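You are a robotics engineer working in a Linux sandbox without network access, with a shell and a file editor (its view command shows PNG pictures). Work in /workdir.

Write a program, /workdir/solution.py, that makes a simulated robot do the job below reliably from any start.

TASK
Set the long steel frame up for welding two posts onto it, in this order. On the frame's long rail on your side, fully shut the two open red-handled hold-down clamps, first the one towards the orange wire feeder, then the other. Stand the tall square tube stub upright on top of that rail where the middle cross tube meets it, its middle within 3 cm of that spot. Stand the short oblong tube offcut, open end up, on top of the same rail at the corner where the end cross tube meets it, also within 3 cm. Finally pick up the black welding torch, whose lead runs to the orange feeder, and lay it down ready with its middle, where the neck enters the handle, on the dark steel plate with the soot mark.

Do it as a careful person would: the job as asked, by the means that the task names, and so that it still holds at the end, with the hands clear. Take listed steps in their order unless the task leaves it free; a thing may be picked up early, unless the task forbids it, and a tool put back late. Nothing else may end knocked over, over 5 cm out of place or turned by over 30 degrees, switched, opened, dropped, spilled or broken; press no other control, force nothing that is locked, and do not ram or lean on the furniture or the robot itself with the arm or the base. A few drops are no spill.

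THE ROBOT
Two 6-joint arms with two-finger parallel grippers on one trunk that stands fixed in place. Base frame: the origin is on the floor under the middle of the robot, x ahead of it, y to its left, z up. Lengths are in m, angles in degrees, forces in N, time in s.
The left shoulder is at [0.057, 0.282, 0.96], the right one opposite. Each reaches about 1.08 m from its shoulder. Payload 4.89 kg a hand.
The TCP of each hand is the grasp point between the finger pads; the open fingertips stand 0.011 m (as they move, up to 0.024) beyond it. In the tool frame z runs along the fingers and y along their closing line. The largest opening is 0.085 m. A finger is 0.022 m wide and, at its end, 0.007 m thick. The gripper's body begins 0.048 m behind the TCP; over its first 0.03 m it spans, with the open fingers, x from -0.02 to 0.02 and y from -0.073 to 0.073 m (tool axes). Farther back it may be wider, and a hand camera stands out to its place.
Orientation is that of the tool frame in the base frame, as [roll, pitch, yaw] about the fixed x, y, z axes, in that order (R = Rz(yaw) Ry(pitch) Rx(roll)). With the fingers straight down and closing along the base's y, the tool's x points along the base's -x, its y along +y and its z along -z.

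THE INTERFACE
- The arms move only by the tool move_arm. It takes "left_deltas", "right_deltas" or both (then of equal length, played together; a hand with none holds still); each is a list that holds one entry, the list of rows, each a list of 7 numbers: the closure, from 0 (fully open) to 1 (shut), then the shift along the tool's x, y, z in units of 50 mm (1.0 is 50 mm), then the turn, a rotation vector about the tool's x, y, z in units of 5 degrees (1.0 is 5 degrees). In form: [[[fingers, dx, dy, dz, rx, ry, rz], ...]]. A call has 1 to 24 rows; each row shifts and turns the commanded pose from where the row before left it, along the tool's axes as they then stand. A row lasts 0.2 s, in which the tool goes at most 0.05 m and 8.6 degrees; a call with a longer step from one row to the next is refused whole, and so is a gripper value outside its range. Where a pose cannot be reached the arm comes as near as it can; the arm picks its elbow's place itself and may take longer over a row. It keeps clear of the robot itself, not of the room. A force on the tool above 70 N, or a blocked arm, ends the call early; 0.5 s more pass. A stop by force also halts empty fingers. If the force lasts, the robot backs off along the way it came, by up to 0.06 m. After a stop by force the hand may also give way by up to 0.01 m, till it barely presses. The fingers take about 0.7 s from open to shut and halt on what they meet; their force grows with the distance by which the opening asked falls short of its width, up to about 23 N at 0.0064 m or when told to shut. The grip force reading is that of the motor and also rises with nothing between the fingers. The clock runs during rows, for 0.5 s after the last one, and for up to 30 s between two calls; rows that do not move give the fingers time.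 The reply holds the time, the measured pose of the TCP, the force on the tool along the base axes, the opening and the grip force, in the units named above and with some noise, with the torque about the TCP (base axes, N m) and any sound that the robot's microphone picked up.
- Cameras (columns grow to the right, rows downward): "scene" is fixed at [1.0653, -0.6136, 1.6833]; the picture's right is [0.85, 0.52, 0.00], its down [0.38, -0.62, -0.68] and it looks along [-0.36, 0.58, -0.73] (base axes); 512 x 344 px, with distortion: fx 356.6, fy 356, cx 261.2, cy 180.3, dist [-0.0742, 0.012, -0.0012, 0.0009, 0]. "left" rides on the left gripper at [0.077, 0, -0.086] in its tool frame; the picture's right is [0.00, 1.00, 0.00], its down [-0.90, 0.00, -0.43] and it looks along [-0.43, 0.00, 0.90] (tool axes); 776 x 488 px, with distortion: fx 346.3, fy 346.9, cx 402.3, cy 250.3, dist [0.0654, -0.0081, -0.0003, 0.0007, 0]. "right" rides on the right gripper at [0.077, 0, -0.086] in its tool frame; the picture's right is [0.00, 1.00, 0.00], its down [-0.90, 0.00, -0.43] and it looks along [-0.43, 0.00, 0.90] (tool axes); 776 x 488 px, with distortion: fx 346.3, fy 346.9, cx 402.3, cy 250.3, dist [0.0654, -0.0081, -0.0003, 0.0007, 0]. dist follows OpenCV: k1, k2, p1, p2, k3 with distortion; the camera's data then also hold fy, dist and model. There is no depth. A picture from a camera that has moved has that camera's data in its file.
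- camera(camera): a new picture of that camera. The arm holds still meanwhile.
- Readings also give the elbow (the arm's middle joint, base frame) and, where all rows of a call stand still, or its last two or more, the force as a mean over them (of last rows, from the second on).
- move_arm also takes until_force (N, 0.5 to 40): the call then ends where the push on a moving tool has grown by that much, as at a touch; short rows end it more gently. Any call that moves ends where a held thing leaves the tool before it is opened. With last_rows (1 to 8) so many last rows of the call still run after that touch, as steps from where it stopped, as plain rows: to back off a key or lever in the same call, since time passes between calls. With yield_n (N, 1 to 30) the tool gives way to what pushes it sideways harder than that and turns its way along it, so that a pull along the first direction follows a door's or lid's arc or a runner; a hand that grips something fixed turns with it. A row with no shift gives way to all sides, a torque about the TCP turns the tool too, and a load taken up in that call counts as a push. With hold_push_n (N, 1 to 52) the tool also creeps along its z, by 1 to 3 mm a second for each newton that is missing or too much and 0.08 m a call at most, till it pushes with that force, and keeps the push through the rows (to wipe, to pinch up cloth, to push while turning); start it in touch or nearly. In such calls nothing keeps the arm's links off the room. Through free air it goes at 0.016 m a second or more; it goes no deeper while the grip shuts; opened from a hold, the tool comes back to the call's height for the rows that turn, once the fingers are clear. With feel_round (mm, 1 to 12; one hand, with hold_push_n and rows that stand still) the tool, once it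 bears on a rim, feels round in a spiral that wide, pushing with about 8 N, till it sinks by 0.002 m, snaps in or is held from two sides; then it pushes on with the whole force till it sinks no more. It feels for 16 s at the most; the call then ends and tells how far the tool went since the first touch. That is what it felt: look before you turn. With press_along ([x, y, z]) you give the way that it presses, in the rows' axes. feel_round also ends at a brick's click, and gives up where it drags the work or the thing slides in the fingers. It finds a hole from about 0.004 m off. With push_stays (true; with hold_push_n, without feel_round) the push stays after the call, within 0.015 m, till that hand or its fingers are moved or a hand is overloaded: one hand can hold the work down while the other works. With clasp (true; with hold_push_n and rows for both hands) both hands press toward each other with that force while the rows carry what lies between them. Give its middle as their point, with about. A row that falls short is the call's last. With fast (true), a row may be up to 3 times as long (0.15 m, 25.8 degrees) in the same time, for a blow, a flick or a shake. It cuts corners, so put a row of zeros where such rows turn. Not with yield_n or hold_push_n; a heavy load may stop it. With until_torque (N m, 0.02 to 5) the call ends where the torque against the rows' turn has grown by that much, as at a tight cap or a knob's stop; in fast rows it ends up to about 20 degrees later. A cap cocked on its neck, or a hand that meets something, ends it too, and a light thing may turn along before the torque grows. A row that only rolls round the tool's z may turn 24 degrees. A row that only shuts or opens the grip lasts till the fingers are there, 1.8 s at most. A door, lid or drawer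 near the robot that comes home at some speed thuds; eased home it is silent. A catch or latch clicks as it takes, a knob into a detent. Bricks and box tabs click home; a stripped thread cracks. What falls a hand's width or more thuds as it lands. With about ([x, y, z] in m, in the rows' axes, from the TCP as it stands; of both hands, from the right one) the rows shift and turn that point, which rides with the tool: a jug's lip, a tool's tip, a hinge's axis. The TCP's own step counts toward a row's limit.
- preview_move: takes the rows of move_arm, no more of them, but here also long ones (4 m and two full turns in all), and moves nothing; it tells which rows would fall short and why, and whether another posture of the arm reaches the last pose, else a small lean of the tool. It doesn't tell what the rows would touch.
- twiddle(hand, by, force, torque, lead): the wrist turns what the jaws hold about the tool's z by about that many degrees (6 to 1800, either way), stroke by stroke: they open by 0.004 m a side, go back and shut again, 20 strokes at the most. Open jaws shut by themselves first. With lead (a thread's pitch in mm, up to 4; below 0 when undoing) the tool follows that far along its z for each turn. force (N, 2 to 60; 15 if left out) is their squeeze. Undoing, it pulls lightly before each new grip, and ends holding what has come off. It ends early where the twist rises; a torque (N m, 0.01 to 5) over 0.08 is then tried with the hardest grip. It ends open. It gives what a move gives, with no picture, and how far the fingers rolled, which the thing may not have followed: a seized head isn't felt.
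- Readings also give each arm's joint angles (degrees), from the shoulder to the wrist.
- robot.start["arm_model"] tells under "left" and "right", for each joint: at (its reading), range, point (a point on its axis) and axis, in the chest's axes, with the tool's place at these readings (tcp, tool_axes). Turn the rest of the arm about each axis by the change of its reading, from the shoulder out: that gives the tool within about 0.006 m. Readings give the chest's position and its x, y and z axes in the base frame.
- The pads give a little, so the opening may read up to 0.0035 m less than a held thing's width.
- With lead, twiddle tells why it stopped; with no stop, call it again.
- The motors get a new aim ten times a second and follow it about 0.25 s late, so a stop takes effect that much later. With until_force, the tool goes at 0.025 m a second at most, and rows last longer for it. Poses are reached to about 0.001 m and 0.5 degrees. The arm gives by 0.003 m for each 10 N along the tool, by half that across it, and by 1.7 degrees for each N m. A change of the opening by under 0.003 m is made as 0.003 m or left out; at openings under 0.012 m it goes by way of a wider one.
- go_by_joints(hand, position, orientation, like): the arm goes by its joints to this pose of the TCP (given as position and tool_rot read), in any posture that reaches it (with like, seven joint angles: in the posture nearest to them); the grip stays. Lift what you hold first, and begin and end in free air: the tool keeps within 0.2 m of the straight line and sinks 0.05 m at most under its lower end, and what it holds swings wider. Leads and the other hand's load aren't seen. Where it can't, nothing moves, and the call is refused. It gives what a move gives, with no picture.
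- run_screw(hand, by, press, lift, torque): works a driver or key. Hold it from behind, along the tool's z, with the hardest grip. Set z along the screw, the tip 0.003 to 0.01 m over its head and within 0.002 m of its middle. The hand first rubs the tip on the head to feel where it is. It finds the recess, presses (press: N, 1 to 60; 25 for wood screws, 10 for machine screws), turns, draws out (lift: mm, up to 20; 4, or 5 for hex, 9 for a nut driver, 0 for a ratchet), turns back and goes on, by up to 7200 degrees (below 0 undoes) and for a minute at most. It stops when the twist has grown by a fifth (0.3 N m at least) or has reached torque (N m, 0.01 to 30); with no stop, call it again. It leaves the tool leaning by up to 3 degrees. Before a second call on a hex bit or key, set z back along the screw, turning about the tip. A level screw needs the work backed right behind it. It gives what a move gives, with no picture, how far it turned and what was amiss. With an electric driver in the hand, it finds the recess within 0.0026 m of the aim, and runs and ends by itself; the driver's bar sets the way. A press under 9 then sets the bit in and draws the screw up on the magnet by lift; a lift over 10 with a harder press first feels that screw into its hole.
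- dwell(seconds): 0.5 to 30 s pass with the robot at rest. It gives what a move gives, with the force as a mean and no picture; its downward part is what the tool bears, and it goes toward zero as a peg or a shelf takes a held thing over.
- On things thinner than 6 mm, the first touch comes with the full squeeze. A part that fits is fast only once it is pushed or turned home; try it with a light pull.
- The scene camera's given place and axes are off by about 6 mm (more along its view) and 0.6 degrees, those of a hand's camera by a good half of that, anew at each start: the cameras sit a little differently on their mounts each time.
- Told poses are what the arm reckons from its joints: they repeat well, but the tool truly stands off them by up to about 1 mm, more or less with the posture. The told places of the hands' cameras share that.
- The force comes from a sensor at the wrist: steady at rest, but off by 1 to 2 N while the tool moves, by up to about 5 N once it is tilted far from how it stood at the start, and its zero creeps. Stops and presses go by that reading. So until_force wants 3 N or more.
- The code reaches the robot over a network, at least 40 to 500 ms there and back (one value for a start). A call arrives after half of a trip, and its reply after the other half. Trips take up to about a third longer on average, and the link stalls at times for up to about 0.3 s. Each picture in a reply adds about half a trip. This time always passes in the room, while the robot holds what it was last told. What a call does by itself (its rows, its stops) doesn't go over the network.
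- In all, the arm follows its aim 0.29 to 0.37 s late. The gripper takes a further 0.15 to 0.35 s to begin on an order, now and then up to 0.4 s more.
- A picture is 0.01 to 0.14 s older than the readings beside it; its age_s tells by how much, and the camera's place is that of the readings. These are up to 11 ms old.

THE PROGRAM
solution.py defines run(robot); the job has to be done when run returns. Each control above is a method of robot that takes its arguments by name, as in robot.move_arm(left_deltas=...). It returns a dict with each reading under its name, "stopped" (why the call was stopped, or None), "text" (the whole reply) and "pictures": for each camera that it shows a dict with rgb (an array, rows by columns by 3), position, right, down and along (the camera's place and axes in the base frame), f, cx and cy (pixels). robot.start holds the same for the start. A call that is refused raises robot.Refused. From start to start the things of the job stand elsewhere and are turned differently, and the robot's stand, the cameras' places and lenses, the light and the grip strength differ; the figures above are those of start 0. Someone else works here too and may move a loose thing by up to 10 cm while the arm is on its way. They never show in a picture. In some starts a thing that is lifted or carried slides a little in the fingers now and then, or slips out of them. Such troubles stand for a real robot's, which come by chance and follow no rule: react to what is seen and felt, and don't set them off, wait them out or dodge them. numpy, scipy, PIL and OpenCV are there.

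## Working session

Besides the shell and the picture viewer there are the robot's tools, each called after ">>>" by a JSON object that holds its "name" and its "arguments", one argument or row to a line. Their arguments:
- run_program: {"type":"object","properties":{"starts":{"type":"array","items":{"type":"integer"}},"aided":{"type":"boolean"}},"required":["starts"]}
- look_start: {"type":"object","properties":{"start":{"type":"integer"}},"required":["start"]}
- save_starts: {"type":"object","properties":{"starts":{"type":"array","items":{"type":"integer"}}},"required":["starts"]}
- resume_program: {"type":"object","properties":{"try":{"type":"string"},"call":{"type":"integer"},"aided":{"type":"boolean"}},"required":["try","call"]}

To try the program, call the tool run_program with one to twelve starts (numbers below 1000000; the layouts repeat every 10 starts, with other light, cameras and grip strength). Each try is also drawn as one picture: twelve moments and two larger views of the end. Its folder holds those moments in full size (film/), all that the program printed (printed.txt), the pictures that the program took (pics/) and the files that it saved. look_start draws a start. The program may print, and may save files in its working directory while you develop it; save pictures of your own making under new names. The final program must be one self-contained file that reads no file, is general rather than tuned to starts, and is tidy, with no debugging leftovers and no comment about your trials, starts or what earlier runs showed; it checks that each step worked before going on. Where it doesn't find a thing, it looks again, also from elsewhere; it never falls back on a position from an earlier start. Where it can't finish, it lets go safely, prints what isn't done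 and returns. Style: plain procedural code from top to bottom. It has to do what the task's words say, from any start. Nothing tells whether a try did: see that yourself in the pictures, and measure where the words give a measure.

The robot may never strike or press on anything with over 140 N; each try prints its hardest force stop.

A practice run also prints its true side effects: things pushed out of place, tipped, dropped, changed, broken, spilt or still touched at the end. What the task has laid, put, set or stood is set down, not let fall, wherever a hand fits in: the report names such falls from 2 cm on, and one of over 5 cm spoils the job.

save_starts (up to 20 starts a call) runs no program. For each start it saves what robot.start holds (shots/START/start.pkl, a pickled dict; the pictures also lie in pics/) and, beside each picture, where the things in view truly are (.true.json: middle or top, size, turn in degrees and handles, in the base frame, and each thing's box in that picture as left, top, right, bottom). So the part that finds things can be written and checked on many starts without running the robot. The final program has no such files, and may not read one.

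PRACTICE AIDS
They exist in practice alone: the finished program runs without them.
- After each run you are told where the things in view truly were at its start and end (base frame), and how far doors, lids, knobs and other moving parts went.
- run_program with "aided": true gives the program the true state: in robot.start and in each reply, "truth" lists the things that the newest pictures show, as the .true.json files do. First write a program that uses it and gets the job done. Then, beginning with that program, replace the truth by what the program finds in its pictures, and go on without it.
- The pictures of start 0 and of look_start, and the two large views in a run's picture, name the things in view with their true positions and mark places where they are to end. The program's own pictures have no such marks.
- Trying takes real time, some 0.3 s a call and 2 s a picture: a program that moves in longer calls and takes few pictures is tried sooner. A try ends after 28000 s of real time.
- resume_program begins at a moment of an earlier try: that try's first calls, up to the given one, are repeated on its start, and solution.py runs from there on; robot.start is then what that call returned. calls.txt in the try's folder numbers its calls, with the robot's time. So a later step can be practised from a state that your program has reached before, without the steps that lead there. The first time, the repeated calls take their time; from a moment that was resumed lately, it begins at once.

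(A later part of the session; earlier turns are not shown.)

```bash
cd /workdir && cat src/p2_pictures.py src/p3_models.py
```

```text
# ---------------------------------------------------------------- pictures

def edge_field(rgb, scale=1):
    """Per pixel, the direction across the edge as (cos, sin) of twice its angle, times its strength."""
    shade = np.log(cv2.GaussianBlur(rgb.astype(np.float32), (0, 0), 0.8 * scale) + 15)
    gx, gy = (cv2.Sobel(shade, cv2.CV_32F, 1 - k, k, scale=scale / 8) for k in (0, 1))
    power = (gx * gx + gy * gy).mean(2)
    field = np.dstack([(gx * gx - gy * gy).mean(2), (2 * gx * gy).mean(2)])
    return field / (power + FAINT_EDGE ** 2)[..., None]


def project(view, points):
    local = (points - view['eye']) @ view['axes'].T
    depth = np.maximum(local[..., 2], 1e-4)
    x, y = local[..., 0] / depth, local[..., 1] / depth
    k1, k2, p1, p2, k3 = view['dist']
    r = np.minimum(x * x + y * y, 3)
    gain = 1 + r * (k1 + r * (k2 + r * k3))
    distorted = np.stack([x * gain + 2 * p1 * x * y + p2 * (r + 2 * x * x),
                          y * gain + 2 * p2 * x * y + p1 * (r + 2 * y * y)], -1)
    return np.clip(distorted * view['focal'] + view['centre'], -5000, 5000)


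def rays(view, pixels):
    plain = (np.reshape(pixels, (-1, 1, 2)) - view['centre']) / view['focal']
    flat = cv2.undistortPoints(plain, np.eye(3), view['dist']).reshape(-1, 2)
    return unit(np.c_[flat, np.ones(len(flat))] @ view['axes'])


def in_picture(view, pixels):
    return ((pixels > 2) & (pixels < np.array(view['rgb'].shape[1::-1]) - 3)).all(-1)


def sample(image, pixels):
    return cv2.remap(image, pixels.astype(np.float32), None, cv2.INTER_LINEAR)


def edges_of(view, scale, blur):
    if (scale, blur) not in view['edges']:
        view['edges'][scale, blur] = cv2.GaussianBlur(edge_field(view['rgb'], scale), (0, 0), blur * scale)
    return view['edges'][scale, blur]


def seen_edges(views, model, pose, others):
    """Per view, the model's edge points that can be seen, the weight of each, and how large they appear."""
    seen = []
    for view in views:
        edges = model['edges'](to_local(pose, view['eye']))
        points = to_world(pose, edges[:, :3])
        screens = np.vstack([attached(pose, model['solid']), view['hand'], others])
        edges = edges[in_picture(view, project(view, points)) & (first_hit(screens, view['eye'], points) >= 1)]
        if len(edges) > 8:
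            sight = edges[:, :3] - to_local(pose, view['eye'])
            scale = 2 if np.median(np.linalg.norm(sight, axis=1)) < model['close'] else 1
            weights = edges[:, 6] * np.linalg.norm(np.cross(unit(sight), edges[:, 3:6]), axis=1)
            seen.append((view, edges, weights, scale))
    return seen


def agreement(seen, poses, blur):
    """Per pose, how well the pictures' edges agree with the model's: 1 at best, 0 by chance."""
    total, weight = np.zeros(len(poses)), 1e-9
    for view, edges, weights, scale in seen:
        for first in range(0, len(poses), 2000):
            some = poses[first:first + 2000]
            pixels = project(view, to_world(some, edges[:, :3]))
            along = unit(project(view, to_world(some, edges[:, :3] + 0.001 * edges[:, 3:6])) - pixels)
            field = sample(edges_of(view, scale, blur), pixels)
            dx, dy = along[..., 0], along[..., 1]
            match = field[..., 0] * (dy * dy - dx * dx) - field[..., 1] * 2 * dx * dy
            total[first:first + 2000] += match @ weights
        weight += weights.clip(0).sum()
    return total / weight


def fit(views, model, pose, steps, others=NOTHING, blurs=(3, 2, 1, 1)):
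    """Moves the model by ever finer steps to where it best agrees with the pictures.

    Returns its pose, that agreement, and how many of its edge points were seen."""
    pose = np.array(pose, float)
    moves = grid(*[(0, -step, step) if step else (0,) for step in steps])
    for blur in blurs:
        seen = seen_edges(views, model, pose, others)
        for _ in range(6):
            scores = agreement(seen, pose + moves, blur)
            pose += moves[scores.argmax()]
            if scores.argmax() == 0:
                break
        moves = moves / 2
    return pose, scores.max(), sum(weights.clip(0).sum() for _, _, weights, _ in seen)


def search(views, model, pose, shifts, steps, others=NOTHING):
    """Like fit, but begun from the best of many shifts of the pose."""
    scores = agreement(seen_edges(views, model, pose, others), pose + shifts, 2)
    return fit(views, model, pose + shifts[scores.argmax()], steps, others, blurs=(2, 1, 1))


def wire_model(edges, solid=NOTHING, close=0.2):
    """Edges, the boxes of the thing that may hide them, and the range under which they look coarse."""
    return {'edges': edges if callable(edges) else lambda eye: edges, 'solid': solid, 'close': close}


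# ---------------------------------------------------------------- shapes
# The hand's frame: z back along the fingers, y their closing line, the camera on the side of -x.

def finger_reach(width):
    """How far the fingertips stand beyond the TCP at this opening."""
    return 0.024 - 0.013 * (width / FULL_OPENING) ** 2


def hand_boxes(width):
    inner, tip, knuckle = width / 2, -finger_reach(width), 0.062 + 0.13 * width
    spans = []
    for side in (-1, 1):
        for half, thick, low, high in ((0.011, 0.008, tip, tip + 0.012),
                                       (0.011, 0.014, tip + 0.012, tip + 0.038),
                                       (0.018, 0.03, tip + 0.038, 0.048)):
            spans.append((-half, half, *sorted((side * inner, side * (inner + thick))), low, high))
    return boxes_from(spans + [(-0.02, 0.02, -knuckle, knuckle, 0.048, 0.078),
                               (-0.04, 0.04, -0.06, 0.06, 0.078, 0.11),
                               (-0.04, 0.04, -0.04, 0.04, 0.11, 0.19),
                               (0.04, 0.07, -0.02, 0.02, 0.075, 0.12),
                               (-0.102, -0.04, -0.022, 0.022, 0.072, 0.115)])


def finger_model():
    """The edges of the open finger pads that the hand's own camera sees."""
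    segments = []
    for side in (-1, 1):
        face, near, far = side * FULL_OPENING / 2, side * 0.044, side * 0.049
        corners = [(-0.011, near, -0.011), (-0.011, near, 0.0258), (-0.011, far, 0.0258), (-0.011, far, -0.011)]
        segments += [(corners[k - 1], corners[k]) for k in range(4)]
        segments += [((-0.007, face, -0.011), (0.007, face, -0.011)), ((0.011, face, -0.006), (0.011, face, 0.0258))]
    return wire_model(lines(segments, 0.002), close=0)


def tube_edges(size, eye):
    """The rims of an open tube along z, and the outline of its rounded corners as seen from the eye.

    Close up the corners show highlights, so lines just outside the outline count against a match."""
    x, y, z = np.array(size) / 2
    outline, outside, rims = [], [], {0: [], TUBE_WALL: []}
    for corner in grid((-1, 1), (-1, 1)):
        centre = corner * (x - TUBE_CORNER, y - TUBE_CORNER)
        aside = unit((centre - eye[:2])[::-1] * (1, -1))
        outward = next((way for way in (aside, -aside) if (way * corner >= 0).all()), unit(corner))
        outline.append([(*(centre + TUBE_CORNER * outward), end) for end in (-z, z)])
        outside.append([(*(centre + 1.5 * TUBE_CORNER * outward), end) for end in (-z, z)])
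    for inset, end, side in grid(list(rims), (-z, z), (-1, 1)):
        rims[inset].append([(side * (x - inset), k * (y - TUBE_CORNER), end) for k in (-1, 1)])
        rims[inset].append([(k * (x - TUBE_CORNER), side * (y - inset), end) for k in (-1, 1)])
    if np.linalg.norm(eye) < 0.21:
        return np.vstack([lines(outline), lines(outside, weight=-0.5), lines(rims[0], weight=3)])
    return np.vstack([lines(outline), lines(rims[0] + rims[TUBE_WALL], 0.003)])


def tube_model(size):
    (x, y, z), (u, v, _) = np.array(size) / 2 - 0.0004, np.array(size) / 2 - TUBE_CORNER
    walls = boxes_from([(-x, -u, -v, v, -z, z), (u, x, -v, v, -z, z), (-u, u, -y, -v, -z, z), (-u, u, v, y, -z, z)])
    return wire_model(lambda eye: tube_edges(size, eye), walls, close=0)


def plate_model():
    x, y, z = np.array(PLATE) / 2
    return wire_model(lines(rectangle(-x, x, -y, y, z)))


def torch_edges(eye):
    """The torch's outline as seen from the eye, and the rings round its handle."""
    segments = []
    for start, end in np.array(TORCH_PARTS):
        aside = unit(np.cross(end[:3] - start[:3], start[:3] - eye))
        segments += [(start[:3] + side * start[3] * aside, end[:3] + side * end[3] * aside) for side in (-1, 1)]
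    for x, z, radius in ((-0.007, 0.034, 0.021), (TORCH_RING - 0.003, 0.028, 0.02), (TORCH_RING + 0.003, 0.028, 0.02)):
        angles = np.arctan2(eye[2] - z, eye[1]) + np.linspace(-1, 1, 5)
        arc = np.c_[np.full(5, x), radius * np.cos(angles), z + radius * np.sin(angles)]
        segments += zip(arc[:-1], arc[1:])
    return lines(segments)


def torch_boxes():
    boxes = []
    for start, end in np.array(TORCH_PARTS):
        span, radius = end[:3] - start[:3], max(start[3], end[3])
        boxes.append([*(start[:3] + span / 2), np.degrees(np.arctan2(span[1], span[0])), 0,
                      np.linalg.norm(span) / 2 + 0.01, radius, radius])
    return np.array(boxes)


def jig_model():
    """The near rail, the two cross tubes that meet it, and the rims of the stops that it lies against."""
    rail = [((-0.0155, -0.7, 0), (-0.0155, 0.55, 0)), ((0.0125, -0.7, 0), (0.0125, 0.55, 0))]
    details = [((0.02, y, 0), (0.1, y, 0)) for y in (-0.014, 0.0145, 0.502, 0.532)]
    details += rectangle(-0.094, -0.0155, 0.5045, 0.528, -0.005) + rectangle(-0.0075, 0.0155, 0.5515, 0.636, -0.005)
    details += rectangle(-0.042, -0.017, -0.06, -0.002, -0.025) + rectangle(-0.042, -0.017, -0.772, -0.713, -0.027)
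    return wire_model(np.vstack([lines(rail, 0.02), lines(details)]))


def jig_boxes():
    """The bench and all that is fixed on it, with the clamps shut."""
    spans = [(BENCH_EDGE, 0.5, -1.5, 1.5, BENCH - 0.1, BENCH),
             (-0.015, 0.015, -0.96, 0.55, -0.06, 0),                # near rail
             (0.03, 0.35, -0.96, 0.64, BENCH, 0),                   # the rest of the frame
             (0.1, 0.35, -0.96, 0.64, 0, 0.09),                     # and its other clamps
             (-0.096, -0.015, 0.503, 0.53, BENCH, -0.004),          # stops
             (-0.01, 0.017, 0.55, 0.638, BENCH, -0.004),
             (-0.044, -0.015, -0.062, 0, BENCH, -0.024),
             (-0.044, -0.015, -0.776, -0.648, BENCH, -0.024),
             (-0.016, 0.03, 0.485, 0.55, BENCH, -0.06),             # props under the rail
             (-0.016, 0.03, -0.06, 0.05, BENCH, -0.06),
             (-0.3, -0.04, -1.3, -0.765, BENCH, BENCH + 0.06),      # the other torch
             (-1.0, -0.52, 0.73, 1.1, BENCH - 0.1, 0.2),            # feeder
             (-0.52, -0.3, 0.66, 1.1, BENCH - 0.1, BENCH + 0.08)]
    for x, y, z in PIVOTS.values():
        spans += [(x - 0.005, x + 0.045, y - 0.018, y + 0.018, BENCH, z - 0.04),
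                  (x - 0.011, x + 0.05, y - 0.022, y + 0.022, z - 0.04, z - 0.015),
                  (x - 0.01, x + 0.095, y - 0.012, y + 0.012, z - 0.015, z + 0.045),
                  (x - 0.063, x - 0.01, y - 0.01, y + 0.01, z - 0.003, z + 0.017)]
    return boxes_from(spans)
```

```bash
cd /workdir && cat src/p4_find.py src/p5_arm.py
```

```text
# ---------------------------------------------------------------- finding things

def colour_spots(view, colour):
    """Rays to the red or the orange spots of a picture."""
    red, green, blue = np.moveaxis(cv2.GaussianBlur(view['rgb'].astype(np.float32), (0, 0), 0.8), 2, 0)
    if colour == 'red':
        mask = (red > 1.7 * green) & (red > 1.6 * blue) & (red > 70)
    else:
        mask = (red > 2.1 * blue) & (green > 1.35 * blue) & (red > 1.25 * green) & (red > 90)
    count, _, stats, centres = cv2.connectedComponentsWithStats(mask.astype(np.uint8))
    spots = [centres[k] for k in range(1, count) if 15 <= stats[k, cv2.CC_STAT_AREA] <= 5000]
    return rays(view, np.array(spots)) if spots else np.zeros((0, 3))


def red_places(views):
    """Places in the room where the red spots of two pictures meet."""
    sights = [(view['eye'], colour_spots(view, 'red')) for view in views]
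    places = []
    for index, (eye, directions) in enumerate(sights):
        for other_eye, other_directions in sights[:index]:
            for one in directions:
                for other in other_directions:
                    reach = np.linalg.lstsq(np.c_[one, -other], other_eye - eye, rcond=None)[0]
                    here, there = eye + reach[0] * one, other_eye + reach[1] * other
                    if one @ other < 0.97 and reach.min() > 0.1 and np.linalg.norm(here - there) < 0.008:
                        places.append((here + there) / 2)
    return places


def find_jig(views):
    """The jig's pose, from each pair of red grips that could be the open clamps', refined on the frame's edges."""
    near, far = (np.add(PIVOTS[name], OPEN_HANDLE) for name in ('near', 'far'))
    places, model, guesses = red_places(views), jig_model(), []
    for one in places:
        for other in places:
            span = one - other
            heading = np.degrees(np.arctan2(span[1], span[0]) - np.arctan2(*(near - far)[1::-1]))
            guess = np.r_[(one + other) / 2 - turn(2, heading) @ (near + far) / 2, heading, 0]
            alike = abs(np.linalg.norm(span) - np.linalg.norm(near - far)) < 0.015 and abs(span[2]) < 0.02
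            if alike and abs(heading) < 45 and all(np.linalg.norm(guess[:3] - g[:3]) > 0.008 for g in guesses):
                guesses.append(guess)
    found = [fit(views, model, guess, (0.004, 0.004, 0.004, 0.4, 0), blurs=(5, 3, 2, 1, 1)) for guess in guesses]
    pose, score, _ = max(found, key=lambda result: result[1], default=(None, 0, 0))
    return pose if score > 0.4 else None


def relief(view, jig):
    """Per pixel, the height at which the hand or the jig is met before the bench."""
    if 'relief' not in view:
        height, width = view['rgb'].shape[:2]
        sight = rays(view, grid(np.arange(2, height, 4), np.arange(2, width, 4))[:, ::-1])
        drop = jig[2] + BENCH - view['eye'][2]
        ends = view['eye'] + sight * drop / np.minimum(sight[:, 2:], -1e-3)
        met = view['eye'][2] + drop * first_hit(np.vstack([attached(jig, jig_boxes()), view['hand']]), view['eye'], ends)
        met = cv2.dilate(met.reshape(len(range(2, height, 4)), -1).astype(np.float32), np.ones((3, 3)))
        view['relief'] = cv2.resize(met, (width, height), interpolation=cv2.INTER_NEAREST)
    return view['relief']


def level_rectangles(views, jig, area, height, sides, count):
    """The likeliest poses of a level rectangle at this height and within (x0, x1, y0, y1) of the jig's frame."""
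    step = 0.0015
    xs, ys = np.arange(area[0], area[1], step), np.arange(area[2], area[3], step)
    places = to_world(jig, grid(xs, ys, [height])).reshape(len(xs), len(ys), 3)
    field, cover = np.zeros((len(xs), len(ys), 2), np.float32), np.zeros((len(xs), len(ys), 1), np.float32)
    for view in views:
        pixels = project(view, places)
        usable = in_picture(view, pixels) & (sample(relief(view, jig), pixels) < jig[2] + height)
        usable = cv2.erode(usable.astype(np.uint8), np.ones((5, 5)))[..., None]
        field += usable * edge_field(sample(view['rgb'], pixels))
        cover += usable
    field = cv2.GaussianBlur(field / np.maximum(cover, 1), (0, 0), 1.2)[::2, ::2]
    half = int(np.hypot(*sides) / 4 / step) + 2
    outline = lines(rectangle(-sides[0] / 2, sides[0] / 2, -sides[1] / 2, sides[1] / 2, 0), 0.001)
    headings, scores = np.arange(0, 90 if sides[0] == sides[1] else 180, 6), []
    for heading in headings:
        points, along = outline[:, :3] @ turn(2, heading).T, outline[:, 3:6] @ turn(2, heading).T
        kernel = np.zeros((2, 2 * half + 1, 2 * half + 1), np.float32)
        rows, columns = (np.round(points[:, :2] / 2 / step).astype(int) + half).T
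        np.add.at(kernel[0], (rows, columns), along[:, 0] ** 2 - along[:, 1] ** 2)
        np.add.at(kernel[1], (rows, columns), -2 * along[:, 0] * along[:, 1])
        scores.append(sum(cv2.filter2D(field[..., k], -1, kernel[k], borderType=cv2.BORDER_CONSTANT) for k in (0, 1)))
    best, choice = np.max(scores, 0) / len(outline), np.argmax(scores, 0)
    peaks = np.argwhere((best == cv2.dilate(best, np.ones((7, 7)))) & (best > 0.15))
    peaks = sorted(peaks, key=lambda peak: -best[tuple(peak)])[:count]
    return [np.r_[places[2 * i, 2 * j], jig[3] + headings[choice[i, j]], 0] for i, j in peaks]


def find_tubes(views, jig, level, area, others):
    """The tubes that stand or lie at this level of the jig's frame, each as a box whose z is the tube's axis."""
    found = []
    for name, (a, b, length) in TUBES.items():
        for size, tilt in {((a, b, length), 0), ((a, b, length), 90), ((b, a, length), 90)}:
            sides, height = ((length, size[1]), size[0]) if tilt else (size[:2], length)
            tops = level_rectangles(views, jig, area, level + height, sides, 20)
            guesses = [top + [0, 0, -height / 2, 0, tilt] for top in tops]
            for guess in [guess for guess in guesses if distance(others, guess[:3]) > 0.002][:5]:
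                pose, score, amount = fit(views, tube_model(size), guess, (0.002, 0.002, 0.001, 4, 0), others)
                if score > 0.45 and amount > 60 and abs(pose[2] - guess[2]) < 0.009:
                    pose[2] = np.clip(pose[2], guess[2], guess[2] + PLATE[2])
                    found.append((score, name, np.r_[pose, np.array(size) / 2]))
    tubes = {}
    for _, name, tube in sorted(found, key=lambda result: -result[0]):
        if name not in tubes and all(distance(other[None], tube[:3]) > 0.008 for other in tubes.values()):
            tubes[name] = tube
    return tubes


def find_plate(views, jig, others, last_seen):
    tops = level_rectangles(views, jig, (BENCH_EDGE - 0.06, 0, *STRIP), BENCH + PLATE[2], PLATE[:2], 6)
    guesses = [shifted(top, z=-PLATE[2] / 2) for top in tops] + ([] if last_seen is None else [last_seen[:5]])
    best, plate = 0.4, None
    for guess in guesses:
        pose, score, amount = fit(views, plate_model(), guess, (0.002, 0.002, 0, 2, 0), others)
        if score > best and amount > 120 and bluish(views, pose, others):
            best, plate = score, np.r_[pose, np.array(PLATE) / 2]
    return plate


def bluish(views, plate, others):
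    """Whether a plate in this pose would be of blued steel, compared with the bench round it."""
    face = grid(np.linspace(-1, 1, 24), np.linspace(-1, 1, 16), [0]) * PLATE / 2
    rim = face[np.abs(face / PLATE).max(1) > 0.49]
    tints = []
    for points in (to_world(plate, 0.9 * face), to_world(plate, 1.35 * rim)):
        colours = []
        for view in views:
            pixels = project(view, points)
            seen = in_picture(view, pixels) & (first_hit(np.vstack([view['hand'], others]), view['eye'], points) >= 1)
            colours.append(sample(view['rgb'], pixels[None])[0][seen] + 10.0)
        red, _, blue = np.vstack(colours).T
        tints.append(np.median(blue / red) if len(red) else np.nan)
    return tints[0] > 1.1 * tints[1]


def find_torch(views, jig, others):
    """Of the torches with an orange ring on the handle, the one nearest to the feeder's end of the bench."""
    model, level, rings, found = wire_model(torch_edges), jig[2] + BENCH, [], []
    for view in views:
        for sight in colour_spots(view, 'orange'):
            ring = view['eye'] + sight * (level + 0.04 - view['eye'][2]) / min(sight[2], -1e-3)
            x, y, _ = to_local(jig, ring)
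            if BENCH_EDGE < x < 0 and STRIP[0] < y < STRIP[1] + 0.1:
                rings.append(ring)
    support = [sum(np.linalg.norm(ring - other) < 0.015 for other in rings) for ring in rings]
    for ring in [rings[k] for k in np.argsort(support)[::-1]]:
        if any(distance(attached(torch, torch_boxes()), ring) < 0.03 for torch in found):
            continue
        headings = np.arange(-180, 180, 5)
        origins = np.r_[ring[:2], level] - TORCH_RING * turn(2, headings)[:, :, 0]
        nearby = grid(spread(0.006, 0.003), spread(0.006, 0.003), [0], [0], [0])
        closest = sorted(views, key=lambda view: np.linalg.norm(view['eye'] - ring))[:2]
        guesses = np.c_[origins, headings, np.zeros(len(headings))]
        scores = [agreement(seen_edges(closest, model, guess, NOTHING), guess + nearby, 3).max() for guess in guesses]
        pose, score, amount = fit(views, model, guesses[np.argmax(scores)], (0.003, 0.003, 0.002, 1.5, 0), others)
        if score > 0.4 and amount > 100:
            found.append(pose)
    return max(found, key=lambda pose: to_local(jig, pose[:3])[1], default=None)


# ---------------------------------------------------------------- reach and room

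def arm_posture(cell, hand, poses):
    """For each pose of the hand: how much reach is to spare, the arm's bearing, and points along the arm."""
    side, base = SIDES[hand], cell['bases'][hand]
    axes = axes_of(poses)
    wrist = poses[:, :3] + 0.242 * axes[..., 2]
    out = wrist - base
    bearing = np.arctan2(out[:, 1], out[:, 0]) + side * np.arcsin(0.134 / np.hypot(out[:, 0], out[:, 1]).clip(0.14))
    ahead, across, up = np.moveaxis(turn(2, np.degrees(bearing)), 2, 0)
    link = unit(np.cross(across, axes[..., 2]))
    knuckle = wrist - 0.1 * link
    forearm = knuckle + side * 0.127 * across
    far, high = ((forearm - base) * ahead).sum(1), forearm[:, 2] - base[2]
    span = np.hypot(far, high)
    raised = np.arctan2(high, far) + np.arccos(((0.425 ** 2 - 0.392 ** 2 + span ** 2) / (0.85 * span)).clip(-1, 1))
    elbow = base + 0.425 * (np.cos(raised)[:, None] * ahead + np.sin(raised)[:, None] * up)
    twisted = (link * axes[..., 0]).sum(1) < np.cos(np.radians(165))
    in_line = np.abs((across * axes[..., 2]).sum(1)) > 0.95
    spare = np.where(twisted | in_line | (span < 0.25), -1, 0.808 - span)
    joints = [wrist, knuckle, (knuckle + forearm) / 2] + [forearm + k * (elbow - forearm) for k in np.linspace(0, 1, 6)]
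    return spare, np.degrees(bearing), np.stack(joints, 1)


def unwound(cell, hand, pose):
    """The same pose, its heading within half a turn of the arm's bearing."""
    bearing = arm_posture(cell, hand, np.array([pose], float))[1][0]
    return np.r_[pose[:3], bearing + wrap(pose[3] - bearing), pose[4]]


def obstacles(cell, without=()):
    """Boxes round the jig and the loose things, as last seen."""
    boxes = [NOTHING if cell['jig'] is None else attached(cell['jig'], jig_boxes())]
    for name, thing in cell['things'].items():
        if name not in without:
            boxes.append(attached(thing, torch_boxes()) if name == 'torch' else thing[None])
    return np.vstack(boxes)


def parked_pose(hand):
    return np.array([0.45, 0.5 * SIDES[hand], 1.25, 0, 0])


def clearance(cell, hand, poses, points, boxes):
    """Per pose, the room between the boxes and the arm with these points of its hand; -1 where out of reach."""
    poses = np.atleast_2d(poses)
    spare, _, joints = arm_posture(cell, hand, poses)
    other = parked_pose(other_hand(hand))
    boxes = np.vstack([boxes, [*other[:2], other[2] + 0.17, 0, 0, 0.11, 0.1, 0.2]])
    room = np.full(len(poses), -1.0)
    for k in np.flatnonzero(spare > 0):
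        near = boxes[distances(boxes, poses[k:k + 1, :3])[:, 0] < np.linalg.norm(points, axis=1).max() + 0.03]
        room[k] = min(distance(boxes, joints[k]).min() - 0.065, distance(near, to_world(poses[k], points)).min())
    return room


def other_hand(hand):
    return 'right' if hand == 'left' else 'left'


def between(start, end, step, angle):
    """The poses that lead in even steps from one to the other, without the first."""
    count = int(np.ceil(max(np.linalg.norm(end[:3] - start[:3]) / step, np.hypot(*(end[3:] - start[3:])) / angle, 1)))
    return start + (end - start) * np.arange(1, count + 1)[:, None] / count


def corners_by(start, end, height, lane):
    """A way that rises to a height, follows a lane (x0, x1) along the bench, and comes to its end from above."""
    corners = [start]
    for pose, in_lane, z in ((start, False, max(height, start[2])), (start, True, max(height, start[2])),
                             (end, True, height), (end, True, max(height, end[2])), (end, False, max(height, end[2]))):
        corner = np.r_[np.clip(pose[0], *lane) if in_lane else pose[0], pose[1], z, pose[3:]]
        if not any(np.allclose(corner, other, atol=0.004) for other in (corners[-1], end)):
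            corners.append(corner)
    return corners + [end]


def route(cell, hand, start, end, points, boxes, loaded):
    """The corners of a free way, and the share of the wanted room that it lacks. Loads stay low over the bench."""
    ends = clearance(cell, hand, [start, end], points, boxes)
    heights, lanes = min(start[2], end[2]) + np.r_[np.arange(0, 0.1, 0.015), np.arange(0.12, 0.4, 0.04)], [(0, 2)]
    if not loaded:
        heights = sorted(heights, key=lambda height: abs(height - min(max(start[2], end[2]), heights[0] + 0.2)))
    if cell['jig'] is not None:
        lanes += [((cell['jig'][0] - back) * loaded, cell['jig'][0] - back) for back in (0.16, 0.19, 0.22, 0.235)]
    best = ([], np.inf)
    for height, lane in ((height, lane) for height in heights for lane in lanes):
        corners = corners_by(start, end, height, lane)
        path = np.vstack([start] + [between(a, b, 0.02, 8) for a, b in zip(corners, corners[1:])])
        if arm_posture(cell, hand, path[1:])[0].min() <= 0:
            continue
        gone = np.r_[0, np.linalg.norm(np.diff(path[:, :3], axis=0), axis=1).cumsum()]
        needed = np.minimum(ends[0] + 0.1 * gone, max(ends[1], 0.003) + 0.1 * (gone[-1] - gone)).clip(None, 0.025)
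        lack = ((needed - 0.003 - clearance(cell, hand, path, points, boxes)) / needed.clip(0.005)).max()
        if lack < best[1]:
            best = (corners[1:], lack)
        if lack <= 0:
            break
    return best


# ---------------------------------------------------------------- moving and looking

def hand_axes(reading, hand):
    roll, pitch, yaw = reading[hand + '_tool_rot']
    return turn(2, yaw) @ turn(1, pitch) @ turn(0, roll) @ FLIP


def hand_pose(cell, hand):
    axes = hand_axes(cell['reading'], hand)
    angles = np.degrees([np.arctan2(-axes[0, 1], axes[1, 1]), np.arctan2(axes[2, 0], axes[2, 2])])
    return unwound(cell, hand, np.r_[cell['reading'][hand + '_position'], angles])


def width_of(cell, hand):
    return cell['reading'][hand + '_width']


def backed(pose, length):
    """The pose drawn back along the fingers."""
    return attached(pose, [0, 0, length, 0, 0])


def glide(cell, hand, corners, step=0.04, **guards):
    """Moves the hand straight from corner to corner. Tells whether it did so without being stopped."""
    pose, axes = hand_pose(cell, hand), hand_axes(cell['reading'], hand) @ FLIP
    closure, rows = cell['closure'][hand], []
    for corner in corners:
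        for after in between(pose, np.asarray(corner, float), step, 7):
            turned = axes_of(after) @ FLIP
            swing = np.degrees(cv2.Rodrigues(axes.T @ turned)[0].ravel())
            rows.append([closure, *((after[:3] - pose[:3]) @ axes / 0.05).tolist(), *(swing / 5).tolist()])
            pose, axes = after, turned
        rows.append([closure, 0, 0, 0, 0, 0, 0])
    for first in range(0, len(rows), 24):
        cell['reading'] = cell['robot'].move_arm(**{hand + '_deltas': [rows[first:first + 24]]}, **guards)
        if cell['reading']['stopped']:
            return False
    return True


def set_opening(cell, hand, opening):
    """Opens or shuts the fingers, and tells the width that they came to."""
    closure = float(np.clip(1 - opening / FULL_OPENING, 0, 1))
    if closure != cell['closure'][hand]:
        cell['closure'][hand] = closure
        cell['reading'] = cell['robot'].move_arm(**{hand + '_deltas': [[[closure, 0, 0, 0, 0, 0, 0]]]})
    return width_of(cell, hand)


def travel(cell, hand, end, load=NOTHING, without=(), tolerance=0.45):
    """Takes the hand, and what it holds, by a free way to a pose. Tells whether it got there."""
    end = unwound(cell, hand, end)
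    points = surface(np.vstack([hand_boxes(width_of(cell, hand)), load]))
    corners, lack = route(cell, hand, hand_pose(cell, hand), end, points, obstacles(cell, without), len(load) > 0)
    if lack > tolerance or not glide(cell, hand, corners, 0.015 if len(load) else 0.045):
        return False
    return np.linalg.norm(hand_pose(cell, hand)[:3] - end[:3]) < 0.015


def park(cell, hand):
    if np.linalg.norm(hand_pose(cell, hand)[:3] - parked_pose(hand)[:3]) > 0.02:
        travel(cell, hand, parked_pose(hand), tolerance=0.85)
    set_opening(cell, hand, FULL_OPENING)


def view_of(cell, hand, picture):
    pose = hand_pose(cell, hand)
    return {'eye': picture['position'] + axes_of(pose) @ cell['offsets'][hand],
            'axes': np.array([picture['right'], picture['down'], picture['along']], float),
            'focal': np.array([picture['f'], picture.get('fy', picture['f'])]),
            'centre': np.array([picture['cx'], picture['cy']]),
            'dist': np.array(picture.get('dist', np.zeros(5)), float),
            'rgb': np.ascontiguousarray(picture['rgb']), 'edges': {}, 'pose': pose,
            'hand': attached(pose, hand_boxes(width_of(cell, hand))[:FINGER_PARTS])}


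def look(cell, hand):
    return view_of(cell, hand, cell['robot'].camera(camera=hand)['pictures'][hand])


def in_hand_frame(cell, hand, view):
    """The same view, with the camera's place told in the hand's frame."""
    eye, axes = cell['mounts'][hand]
    return {**view, 'eye': eye + cell['offsets'][hand], 'axes': axes,
            'hand': hand_boxes(width_of(cell, hand))[:FINGER_PARTS]}


def look_from(cell, hand, poses):
    """Pictures from these poses, each drawn back as far as the arm's reach asks."""
    park(cell, other_hand(hand))
    views = []
    for pose in poses:
        choices = np.array([shifted(pose, x=-back) for back in np.arange(0, 0.2, 0.02)])
        choices = choices[arm_posture(cell, hand, choices)[0] > 0.015]
        if len(choices) and travel(cell, hand, choices[0]):
            set_opening(cell, hand, FULL_OPENING)
            views.append(look(cell, hand))
    return views
```

```bash
cd /workdir && cat src/p6_survey.py src/p7_clamps.py src/p8_tubes.py
```

```text
# ---------------------------------------------------------------- taking stock

def read_start(robot):
    """All that the program knows of the work cell, at first only what the robot tells of itself."""
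    start = robot.start
    cell = {'robot': robot, 'reading': start, 'jig': None, 'things': {}, 'set_down': set(),
            'bases': {}, 'mounts': {}, 'offsets': {}, 'closure': {}}
    for hand in SIDES:
        axes, picture = hand_axes(start, hand), start['pictures'][hand]
        first_joint = np.array(start['arm_model'][hand]['point'][0])
        cell['bases'][hand] = start['chest position'] + first_joint @ np.array(start['chest axes'])
        cell['mounts'][hand] = (np.subtract(picture['position'], start[hand + '_position']) @ axes,
                                np.array([picture['right'], picture['down'], picture['along']]) @ axes)
        cell['offsets'][hand], cell['closure'][hand] = np.zeros(3), 0.0
    return cell


def true_up_camera(cell, hand, views):
    """Finds how the camera really sits on the hand from where it sees the open fingers."""
    own = [{**in_hand_frame(cell, hand, view), 'hand': NOTHING} for view in views]
    shifts = grid(spread(0.012, 0.0015), spread(0.012, 0.0015), spread(0.016, 0.002), [0], [0])
    pose, score, _ = search(own, finger_model(), np.zeros(5), shifts, (0.001, 0.001, 0.001, 0, 0))
    if score > 0.4:
        cell['offsets'][hand] = cell['offsets'][hand] - pose[:3]
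        for view in views:
            view['eye'] = view['eye'] - axes_of(view['pose']) @ pose[:3]


def locate_jig(cell):
    """Looks ahead with both hands, from further places if need be, till the jig is found."""
    views = []
    for x, tilt, spots in ((0.72, 15, (0.08, 0.32)), (0.6, 20, (0.2, 0.45)), (0.8, 25, (0.15, 0.4))):
        for hand, side in SIDES.items():
            taken = look_from(cell, hand, [(x, side * y - 0.04, 1.2, 0, tilt) for y in spots])
            if taken:
                true_up_camera(cell, hand, taken)
            views += taken
        cell['jig'] = find_jig(views)
        if cell['jig'] is not None:
            return True
    return False


def survey(cell, wanted):
    """Looks along the bench and notes where the loose things are; again from elsewhere if a wanted one is missing."""
    jig, views = cell['jig'], []
    fixed = attached(jig, jig_boxes()[1:])
    for x, z, tilt, spots in ((-0.2, 0.22, 5, np.linspace(-0.52, 0.52, 6)), (-0.24, 0.16, 12, np.linspace(-0.63, 0.63, 7))):
        poses = attached(jig, [(x, y, z, 0, tilt) for y in spots])
        for hand in sorted(SIDES, key=lambda hand: -cell['reading'][hand + '_position'][0]):
            own = [pose for pose in poses if (pose[1] > 0) == (hand == 'left')]
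            own.sort(key=lambda pose: abs(pose[1]))
            views += look_from(cell, hand, own)
        things = {'torch': find_torch(views, jig, fixed)}
        others = fixed if things['torch'] is None else np.vstack([fixed, attached(things['torch'], torch_boxes())])
        things['plate'] = find_plate(views, jig, others, cell['things'].get('plate'))
        for name in set(TUBES) & set(cell['things']):
            if on_goal(cell, name):
                things[name] = refit_tube(views, cell['things'][name], others)
        for level, area in ((BENCH, (BENCH_EDGE - 0.01, 0.05, *STRIP)), (0, (-0.07, 0.07, *STRIP))):
            if any(things.get(name) is None for name in TUBES):
                for name, tube in find_tubes(views, jig, level, area, others).items():
                    things[name] = tube if things.get(name) is None else things[name]
        found = {name: thing for name, thing in things.items() if thing is not None}
        cell['things'].update(found)
        if set(wanted) <= set(found):
            break
    cell['things'] = found
    return set(wanted) <= set(found)


def refit_tube(views, tube, others):
    """The tube as these pictures show it, if it is still about where it was; else None."""
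    shifts = grid(spread(0.012, 0.0015), spread(0.012, 0.0015), spread(0.004, 0.002), spread(9, 3), [0])
    pose, score, amount = search(views, tube_model(2 * tube[5:]), tube[:5], shifts, (0.001, 0.001, 0.001, 2, 0), others)
    return np.r_[pose, tube[5:]] if score > 0.42 and amount > 20 else None


def on_goal(cell, name):
    """Whether the tube, as last seen, stands upright and well supported on its spot of the rail."""
    tube = cell['things'].get(name)
    if tube is None or abs(tube[4]) > 1:
        return False
    x, y, z = to_local(cell['jig'], tube[:3]) - GOALS[name]
    return abs(x) < 0.011 and abs(y) < 0.018 and abs(z - tube[7]) < 0.012


# ---------------------------------------------------------------- clamps

def grip_seen_at(cell, hand, place):
    """The point nearest to this place on a line of sight to a red grip, or None if no grip is seen near it."""
    view = look(cell, hand)
    points = [view['eye'] + sight * (sight @ (place - view['eye'])) for sight in colour_spots(view, 'red')]
    return min([point for point in points if np.linalg.norm(point - place) < 0.018],
               key=lambda point: np.linalg.norm(point - place), default=None)


def swing_handle(cell, hand, pivot):
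    """Takes the open handle between the fingers and swings it down as far as it goes lightly."""
    arc = [attached(pivot, (-0.055 * np.cos(angle), 0, 0.055 * np.sin(angle), 0, 20))
           for angle in np.radians([69, 57, 45, 35, 27])]
    arc = [backed(pose, 0.008) for pose in arc]
    if glide(cell, hand, [backed(arc[0], 0.05), arc[0]], 0.02) and set_opening(cell, hand, 0) > 0.01:
        glide(cell, hand, arc[1:], 0.02)
    set_opening(cell, hand, 0.035)
    glide(cell, hand, [backed(hand_pose(cell, hand), 0.04)], 0.02)


def touch_down(cell, hand, lowest, force, step=0.003):
    """Lowers the hand till it presses with this force. Returns its height then, or None if it met nothing."""
    return None if glide(cell, hand, [lowest], step, until_force=force) else hand_pose(cell, hand)[2]


def press_handle(cell, hand, pivot):
    """Presses the lowered handle over its dead point with the fingertips. Tells whether it then lies fully down."""
    shut = attached(pivot, (-0.052, 0, 0.01, 0, 20))
    shut = attached(shut, (0.008, 0, 0.024, 0, 0))
    above, below = shifted(shut, z=0.03), shifted(shut, z=-0.012)
    glide(cell, hand, [above], 0.02)
    set_opening(cell, hand, 0)
    before = after = touch_down(cell, hand, below, 6)
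    for harder in (False, True):
        if after is None or after < before - 0.003:
            break
        if harder:
            glide(cell, hand, [shifted(shut, z=-0.022)], 0.002)
        else:
            touch_down(cell, hand, shifted(shut, z=-0.035), 30, 0.0012)
        glide(cell, hand, [above], 0.01)
        after = touch_down(cell, hand, below, 6)
    glide(cell, hand, [shifted(above, z=0.01)], 0.02)
    return after is not None and after < max(before - 0.003, shut[2] + 0.007)


def shut_clamp(cell, name):
    pivot = attached(cell['jig'], (*PIVOTS[name], 0, 0))
    hand = 'left' if pivot[1] > 0 else 'right'
    watch = attached(pivot, (-0.06, 0, 0.15, 0, 20))
    park(cell, other_hand(hand))
    pressed = False
    for _ in range(4):
        if not travel(cell, hand, watch):
            continue
        set_opening(cell, hand, 0.045)
        for handle in (OPEN_HANDLE, SHUT_HANDLE):
            seen = grip_seen_at(cell, hand, to_world(pivot, handle))
            if seen is not None:
                break
        if pressed and seen is not None and handle == SHUT_HANDLE:
            return True
        if seen is not None:
            pivot = attached(pivot, (0, to_local(pivot, seen)[1], 0, 0, 0))
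        if seen is None or handle == OPEN_HANDLE:
            swing_handle(cell, hand, pivot)
        pressed = press_handle(cell, hand, pivot)
        glide(cell, hand, [watch], 0.03)
    return False


# ---------------------------------------------------------------- tubes
# A held tube is a box in the hand's frame; the fingers close along its y.

def ways(tube):
    """The boxes that describe this same tube, one for each side from which it can be taken."""
    x, y, z, heading, tilt, a, b, c = tube
    if abs(tilt) < 45:
        return [np.array([x, y, z, heading + 90 * k, 0, *((a, b), (b, a))[k % 2], c]) for k in range(4)]
    return [np.array([x, y, z, heading + 180 * k, -90, a, b, c]) for k in range(2)]


def holding_pose(way, held):
    """Where the hand is when the tube that it holds is at this place."""
    angles = [way[3], way[4] - held[4]]
    return np.r_[way[:3] - axes_of([0, 0, 0, *angles]) @ held[:3], angles]


def foot_of(box):
    return box[..., 2] - height_of(box) / 2


def deepest_hold(way, tilt, raised, final_tilt):
    """The deepest hold with the tube clear of the knuckles and the fingertips off the ground, now and at the end."""
    for depth in np.arange(0.004, 0.023, 0.002):
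        held = np.r_[0, 0, -depth, 0, way[4] - tilt, way[5:]]
        held[:3] = to_world(held, (0, 0, -raised))
        fingers = hand_boxes(2 * way[6])[:FINGER_PARTS]
        attitudes = (way, np.r_[way[:4], final_tilt, way[5:]])
        lowest = min(foot_of(attached(holding_pose(w, held), fingers)).min() - foot_of(w) for w in attitudes)
        if lowest > 0.006 and held[2] + height_of(held) / 2 < 0.027:
            return held
    return None


def merit(cell, hand, name, way, held, opening):
    """How well the hand fits in to take or leave the tube in this way; None where it doesn't."""
    pose = holding_pose(way, held)
    line = np.array([backed(pose, length) for length in (0, 0.04, 0.09)] + [shifted(pose, z=0.02)])
    spare, bearing, _ = arm_posture(cell, hand, line)
    if spare.min() <= 0 or not -46 < pose[4] < 78:
        return None
    boxes, points = obstacles(cell, [name]), surface(hand_boxes(opening))
    ground = boxes[:, 2] + height_of(boxes) / 2 < foot_of(way) + 0.008
    room = clearance(cell, hand, line, points, boxes[~ground]).min()
    if room < 0.003 or distance(boxes[ground], to_world(pose, points)).min() < 0.002:
        return None
    return min(room, 0.02) + 0.2 * min(spare.min(), 0.04) - 0.00004 * abs(wrap(pose[3] - bearing[0]))


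def best_place(cell, hand, name, held, targets):
    """Of the targets, each a tube's box and what it costs, the way in which the held tube is best set down."""
    best = (-np.inf, None)
    for target, cost in targets:
        for way in ways(target):
            if np.allclose(way[5:], held[5:]):
                score = merit(cell, hand, name, way, held, 2 * held[6] + 0.025)
                if score is not None and score - cost > best[0]:
                    best = (score - cost, way)
    return best


def plan_move(cell, name, tube, targets):
    """The best hand, way, hold and finger opening with which to bring the tube to one of the targets."""
    final_tilt, picks = ways(targets[0][0])[0][4], []
    for way in ways(tube):
        liked = 36 if way[4] == 0 else (-20 if final_tilt == 0 else 0)
        for tilt, raised in grid(np.arange(-44, 61, 8), [0, 0.015] if tube[7] > 0.03 else [0]):
            held = deepest_hold(way, tilt, raised, final_tilt) if tilt + final_tilt - way[4] < 78 else None
            if held is None:
                continue
            for hand in SIDES:
                for slack in (0.04, 0.02):
                    opening = min(2 * way[6] + slack, FULL_OPENING)
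                    score = merit(cell, hand, name, way, held, opening)
                    if score is not None:
                        score += 0.3 * (opening - 2 * way[6]) - 0.0002 * abs(tilt - liked)
                        score -= 0.3 * abs(raised - (0.015 if way[4] == 0 and tube[7] > 0.03 else 0))
                        picks.append((score, hand, way, held, opening))
    best = (-np.inf, None)
    for score, hand, way, held, opening in sorted(picks, key=lambda pick: -pick[0]):
        if score + 0.028 > best[0]:
            total = score + best_place(cell, hand, name, held, targets)[0]
            if total > best[0]:
                best = (total, (hand, way, held, opening, targets))
    return best[1]


def plan_tube(cell, name):
    """A move straight to the goal, or else to a free spot of the bench from which the goal can be reached."""
    jig, tube, size = cell['jig'], cell['things'][name], np.array(TUBES[name]) / 2
    goal = np.add(GOALS[name], (0, 0, size[2]))
    goals = [(attached(jig, (*goal, heading, 0, *size)), 0.012 * (heading % 90 != 0)) for heading in range(0, 180, 15)]
    plan = plan_move(cell, name, tube, goals)
    if plan is not None:
        return plan
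    boxes = obstacles(cell, [name])[1:]
    spots = to_world(jig, grid([-0.2, -0.16], np.arange(-0.4, 0.41, 0.05), [BENCH + height_of(tube) / 2]))
    spots = sorted(spots[distance(boxes, spots) > 0.06], key=lambda spot: abs(spot[1]))
    for spot in spots[:4]:
        for heading in (0, 45, 135, 90):
            halfway = np.r_[spot, heading, tube[4:]]
            if plan_move(cell, name, halfway, goals) is not None:
                plan = plan_move(cell, name, tube, [(halfway, 0)])
                if plan is not None:
                    return plan
    return None


def holds(cell, hand, width):
    return abs(width_of(cell, hand) - width) < 0.0045


def seen_in_hand(cell, hand, held):
    """How the tube really sits in the fingers; as supposed where the picture doesn't show it."""
    view, model = {**in_hand_frame(cell, hand, look(cell, hand)), 'hand': NOTHING}, tube_model(2 * held[5:])
    found = []
    for reach, step, angle in ((0.005, 0.001, 6), (0.034, 0.002, 39)):
        shifts = grid(spread(reach, step), [0], spread(reach, step), [0], spread(angle, 3))
        found.append(search([view], model, held[:5] * [1, 0, 1, 0, 1], shifts, (0.001, 0.0005, 0.001, 0, 2)))
    pose, score, _ = found[1] if found[1][1] > found[0][1] + 0.08 else found[0]
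    return np.r_[pose, held[5:]] if score > 0.35 else held


def has_slid(held, before):
    return np.linalg.norm(held[:3] - before[:3]) > 0.009 or abs(held[4] - before[4]) > 9


def pick_tube(cell, name, hand, way, held, opening):
    """Comes up to the tube, looking on the way, grips and lifts it. Returns where it was, or None."""
    park(cell, other_hand(hand))
    set_opening(cell, hand, opening)
    if not travel(cell, hand, backed(holding_pose(way, held), 0.09)):
        return None
    others = obstacles(cell, [name])[1:]
    for here, ahead in ((0.09, 0.045), (0.045, 0), (0, 0)):
        way = refit_tube([look(cell, hand)], way, others)
        if way is None:
            break
        pose = unwound(cell, hand, holding_pose(way, held))
        if here and not glide(cell, hand, [backed(pose, here), backed(pose, ahead)], 0.006, until_force=10):
            break
    else:
        set_opening(cell, hand, 0)
        if holds(cell, hand, 2 * way[6]):
            pose, points = hand_pose(cell, hand), surface(np.vstack([hand_boxes(2 * way[6]), held]))
            lifts = [shifted(backed(pose, back), z=up) for back, up in ((0, 0.06), (0.04, 0.03), (0.08, 0.005))]
            room = clearance(cell, hand, lifts, points, others).clip(None, 0.015)
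            glide(cell, hand, [lifts[room.argmax()]], 0.015)
            return way
    let_go(cell, hand, opening)
    return None


def let_go(cell, hand, opening):
    set_opening(cell, hand, opening)
    glide(cell, hand, [backed(hand_pose(cell, hand), 0.08)], 0.02)


def set_tube_down(cell, name, hand, held, targets):
    """Carries the tube to a target and lowers it till it bears. Tells whether it stands there, still held."""
    for _ in range(4):
        way = best_place(cell, hand, name, held, targets)[1]
        if way is None or not holds(cell, hand, 2 * held[6]):
            return False
        arrived = travel(cell, hand, shifted(holding_pose(way, held), z=0.035), held[None], [name])
        before, held[:] = held.copy(), seen_in_hand(cell, hand, held)
        if not arrived or has_slid(held, before):
            continue
        pose = unwound(cell, hand, holding_pose(way, held))
        touched = not glide(cell, hand, [shifted(pose, z=0.025), shifted(pose, z=-0.012)], 0.003, until_force=4)
        if touched and holds(cell, hand, 2 * held[6]):
            held[:] = seen_in_hand(cell, hand, held)
            tube = attached(hand_pose(cell, hand), held)
            if np.linalg.norm(tube[:3] - way[:3]) < 0.012 and abs(tube[4] - way[4]) < 9:
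                cell['things'][name] = np.r_[tube[:2], way[2:]]
                return True
        glide(cell, hand, [shifted(hand_pose(cell, hand), z=0.03)], 0.015)
    return False


def move_tube(cell, name, plan, fussy):
    """Carries a plan out. A fussy move sets a tube back that has slid at the lift, to take it afresh."""
    hand, way, planned, opening, targets = plan
    source = pick_tube(cell, name, hand, way, planned, opening)
    cell['things'].pop(name)
    cell['set_down'].discard(name)
    if source is None:
        return
    held = seen_in_hand(cell, hand, planned).copy()
    stands = not (fussy and has_slid(held, planned)) and set_tube_down(cell, name, hand, held, targets)
    stands = stands or set_tube_down(cell, name, hand, held, [(source, 0)])
    if not stands and holds(cell, hand, 2 * held[6]):
        lower_anywhere(cell, name, hand, held, source)
    let_go(cell, hand, min(2 * held[6] + 0.025, FULL_OPENING))
    if stands:
        tube = refit_tube([look(cell, hand)], cell['things'].pop(name), obstacles(cell)[1:])
        cell['set_down'].add(name)
        if tube is not None:
            cell['things'][name] = tube


def lower_anywhere(cell, name, hand, held, source):
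    """Brings a tube that can't be set down properly back over the bench, and down till something bears it."""
    travel(cell, hand, shifted(holding_pose(source, held), z=0.05), held[None], [name])
    glide(cell, hand, [shifted(hand_pose(cell, hand), z=-0.3)], 0.004, until_force=5)


def stand_tube(cell, name):
    for attempt in range(10):
        if name not in cell['things'] and not survey(cell, [name]):
            return False
        if name in cell['set_down'] and on_goal(cell, name):
            return True
        plan = plan_tube(cell, name)
        if plan is None:
            return False
        move_tube(cell, name, plan, attempt < 4)
    return name in cell['set_down'] and on_goal(cell, name)
```

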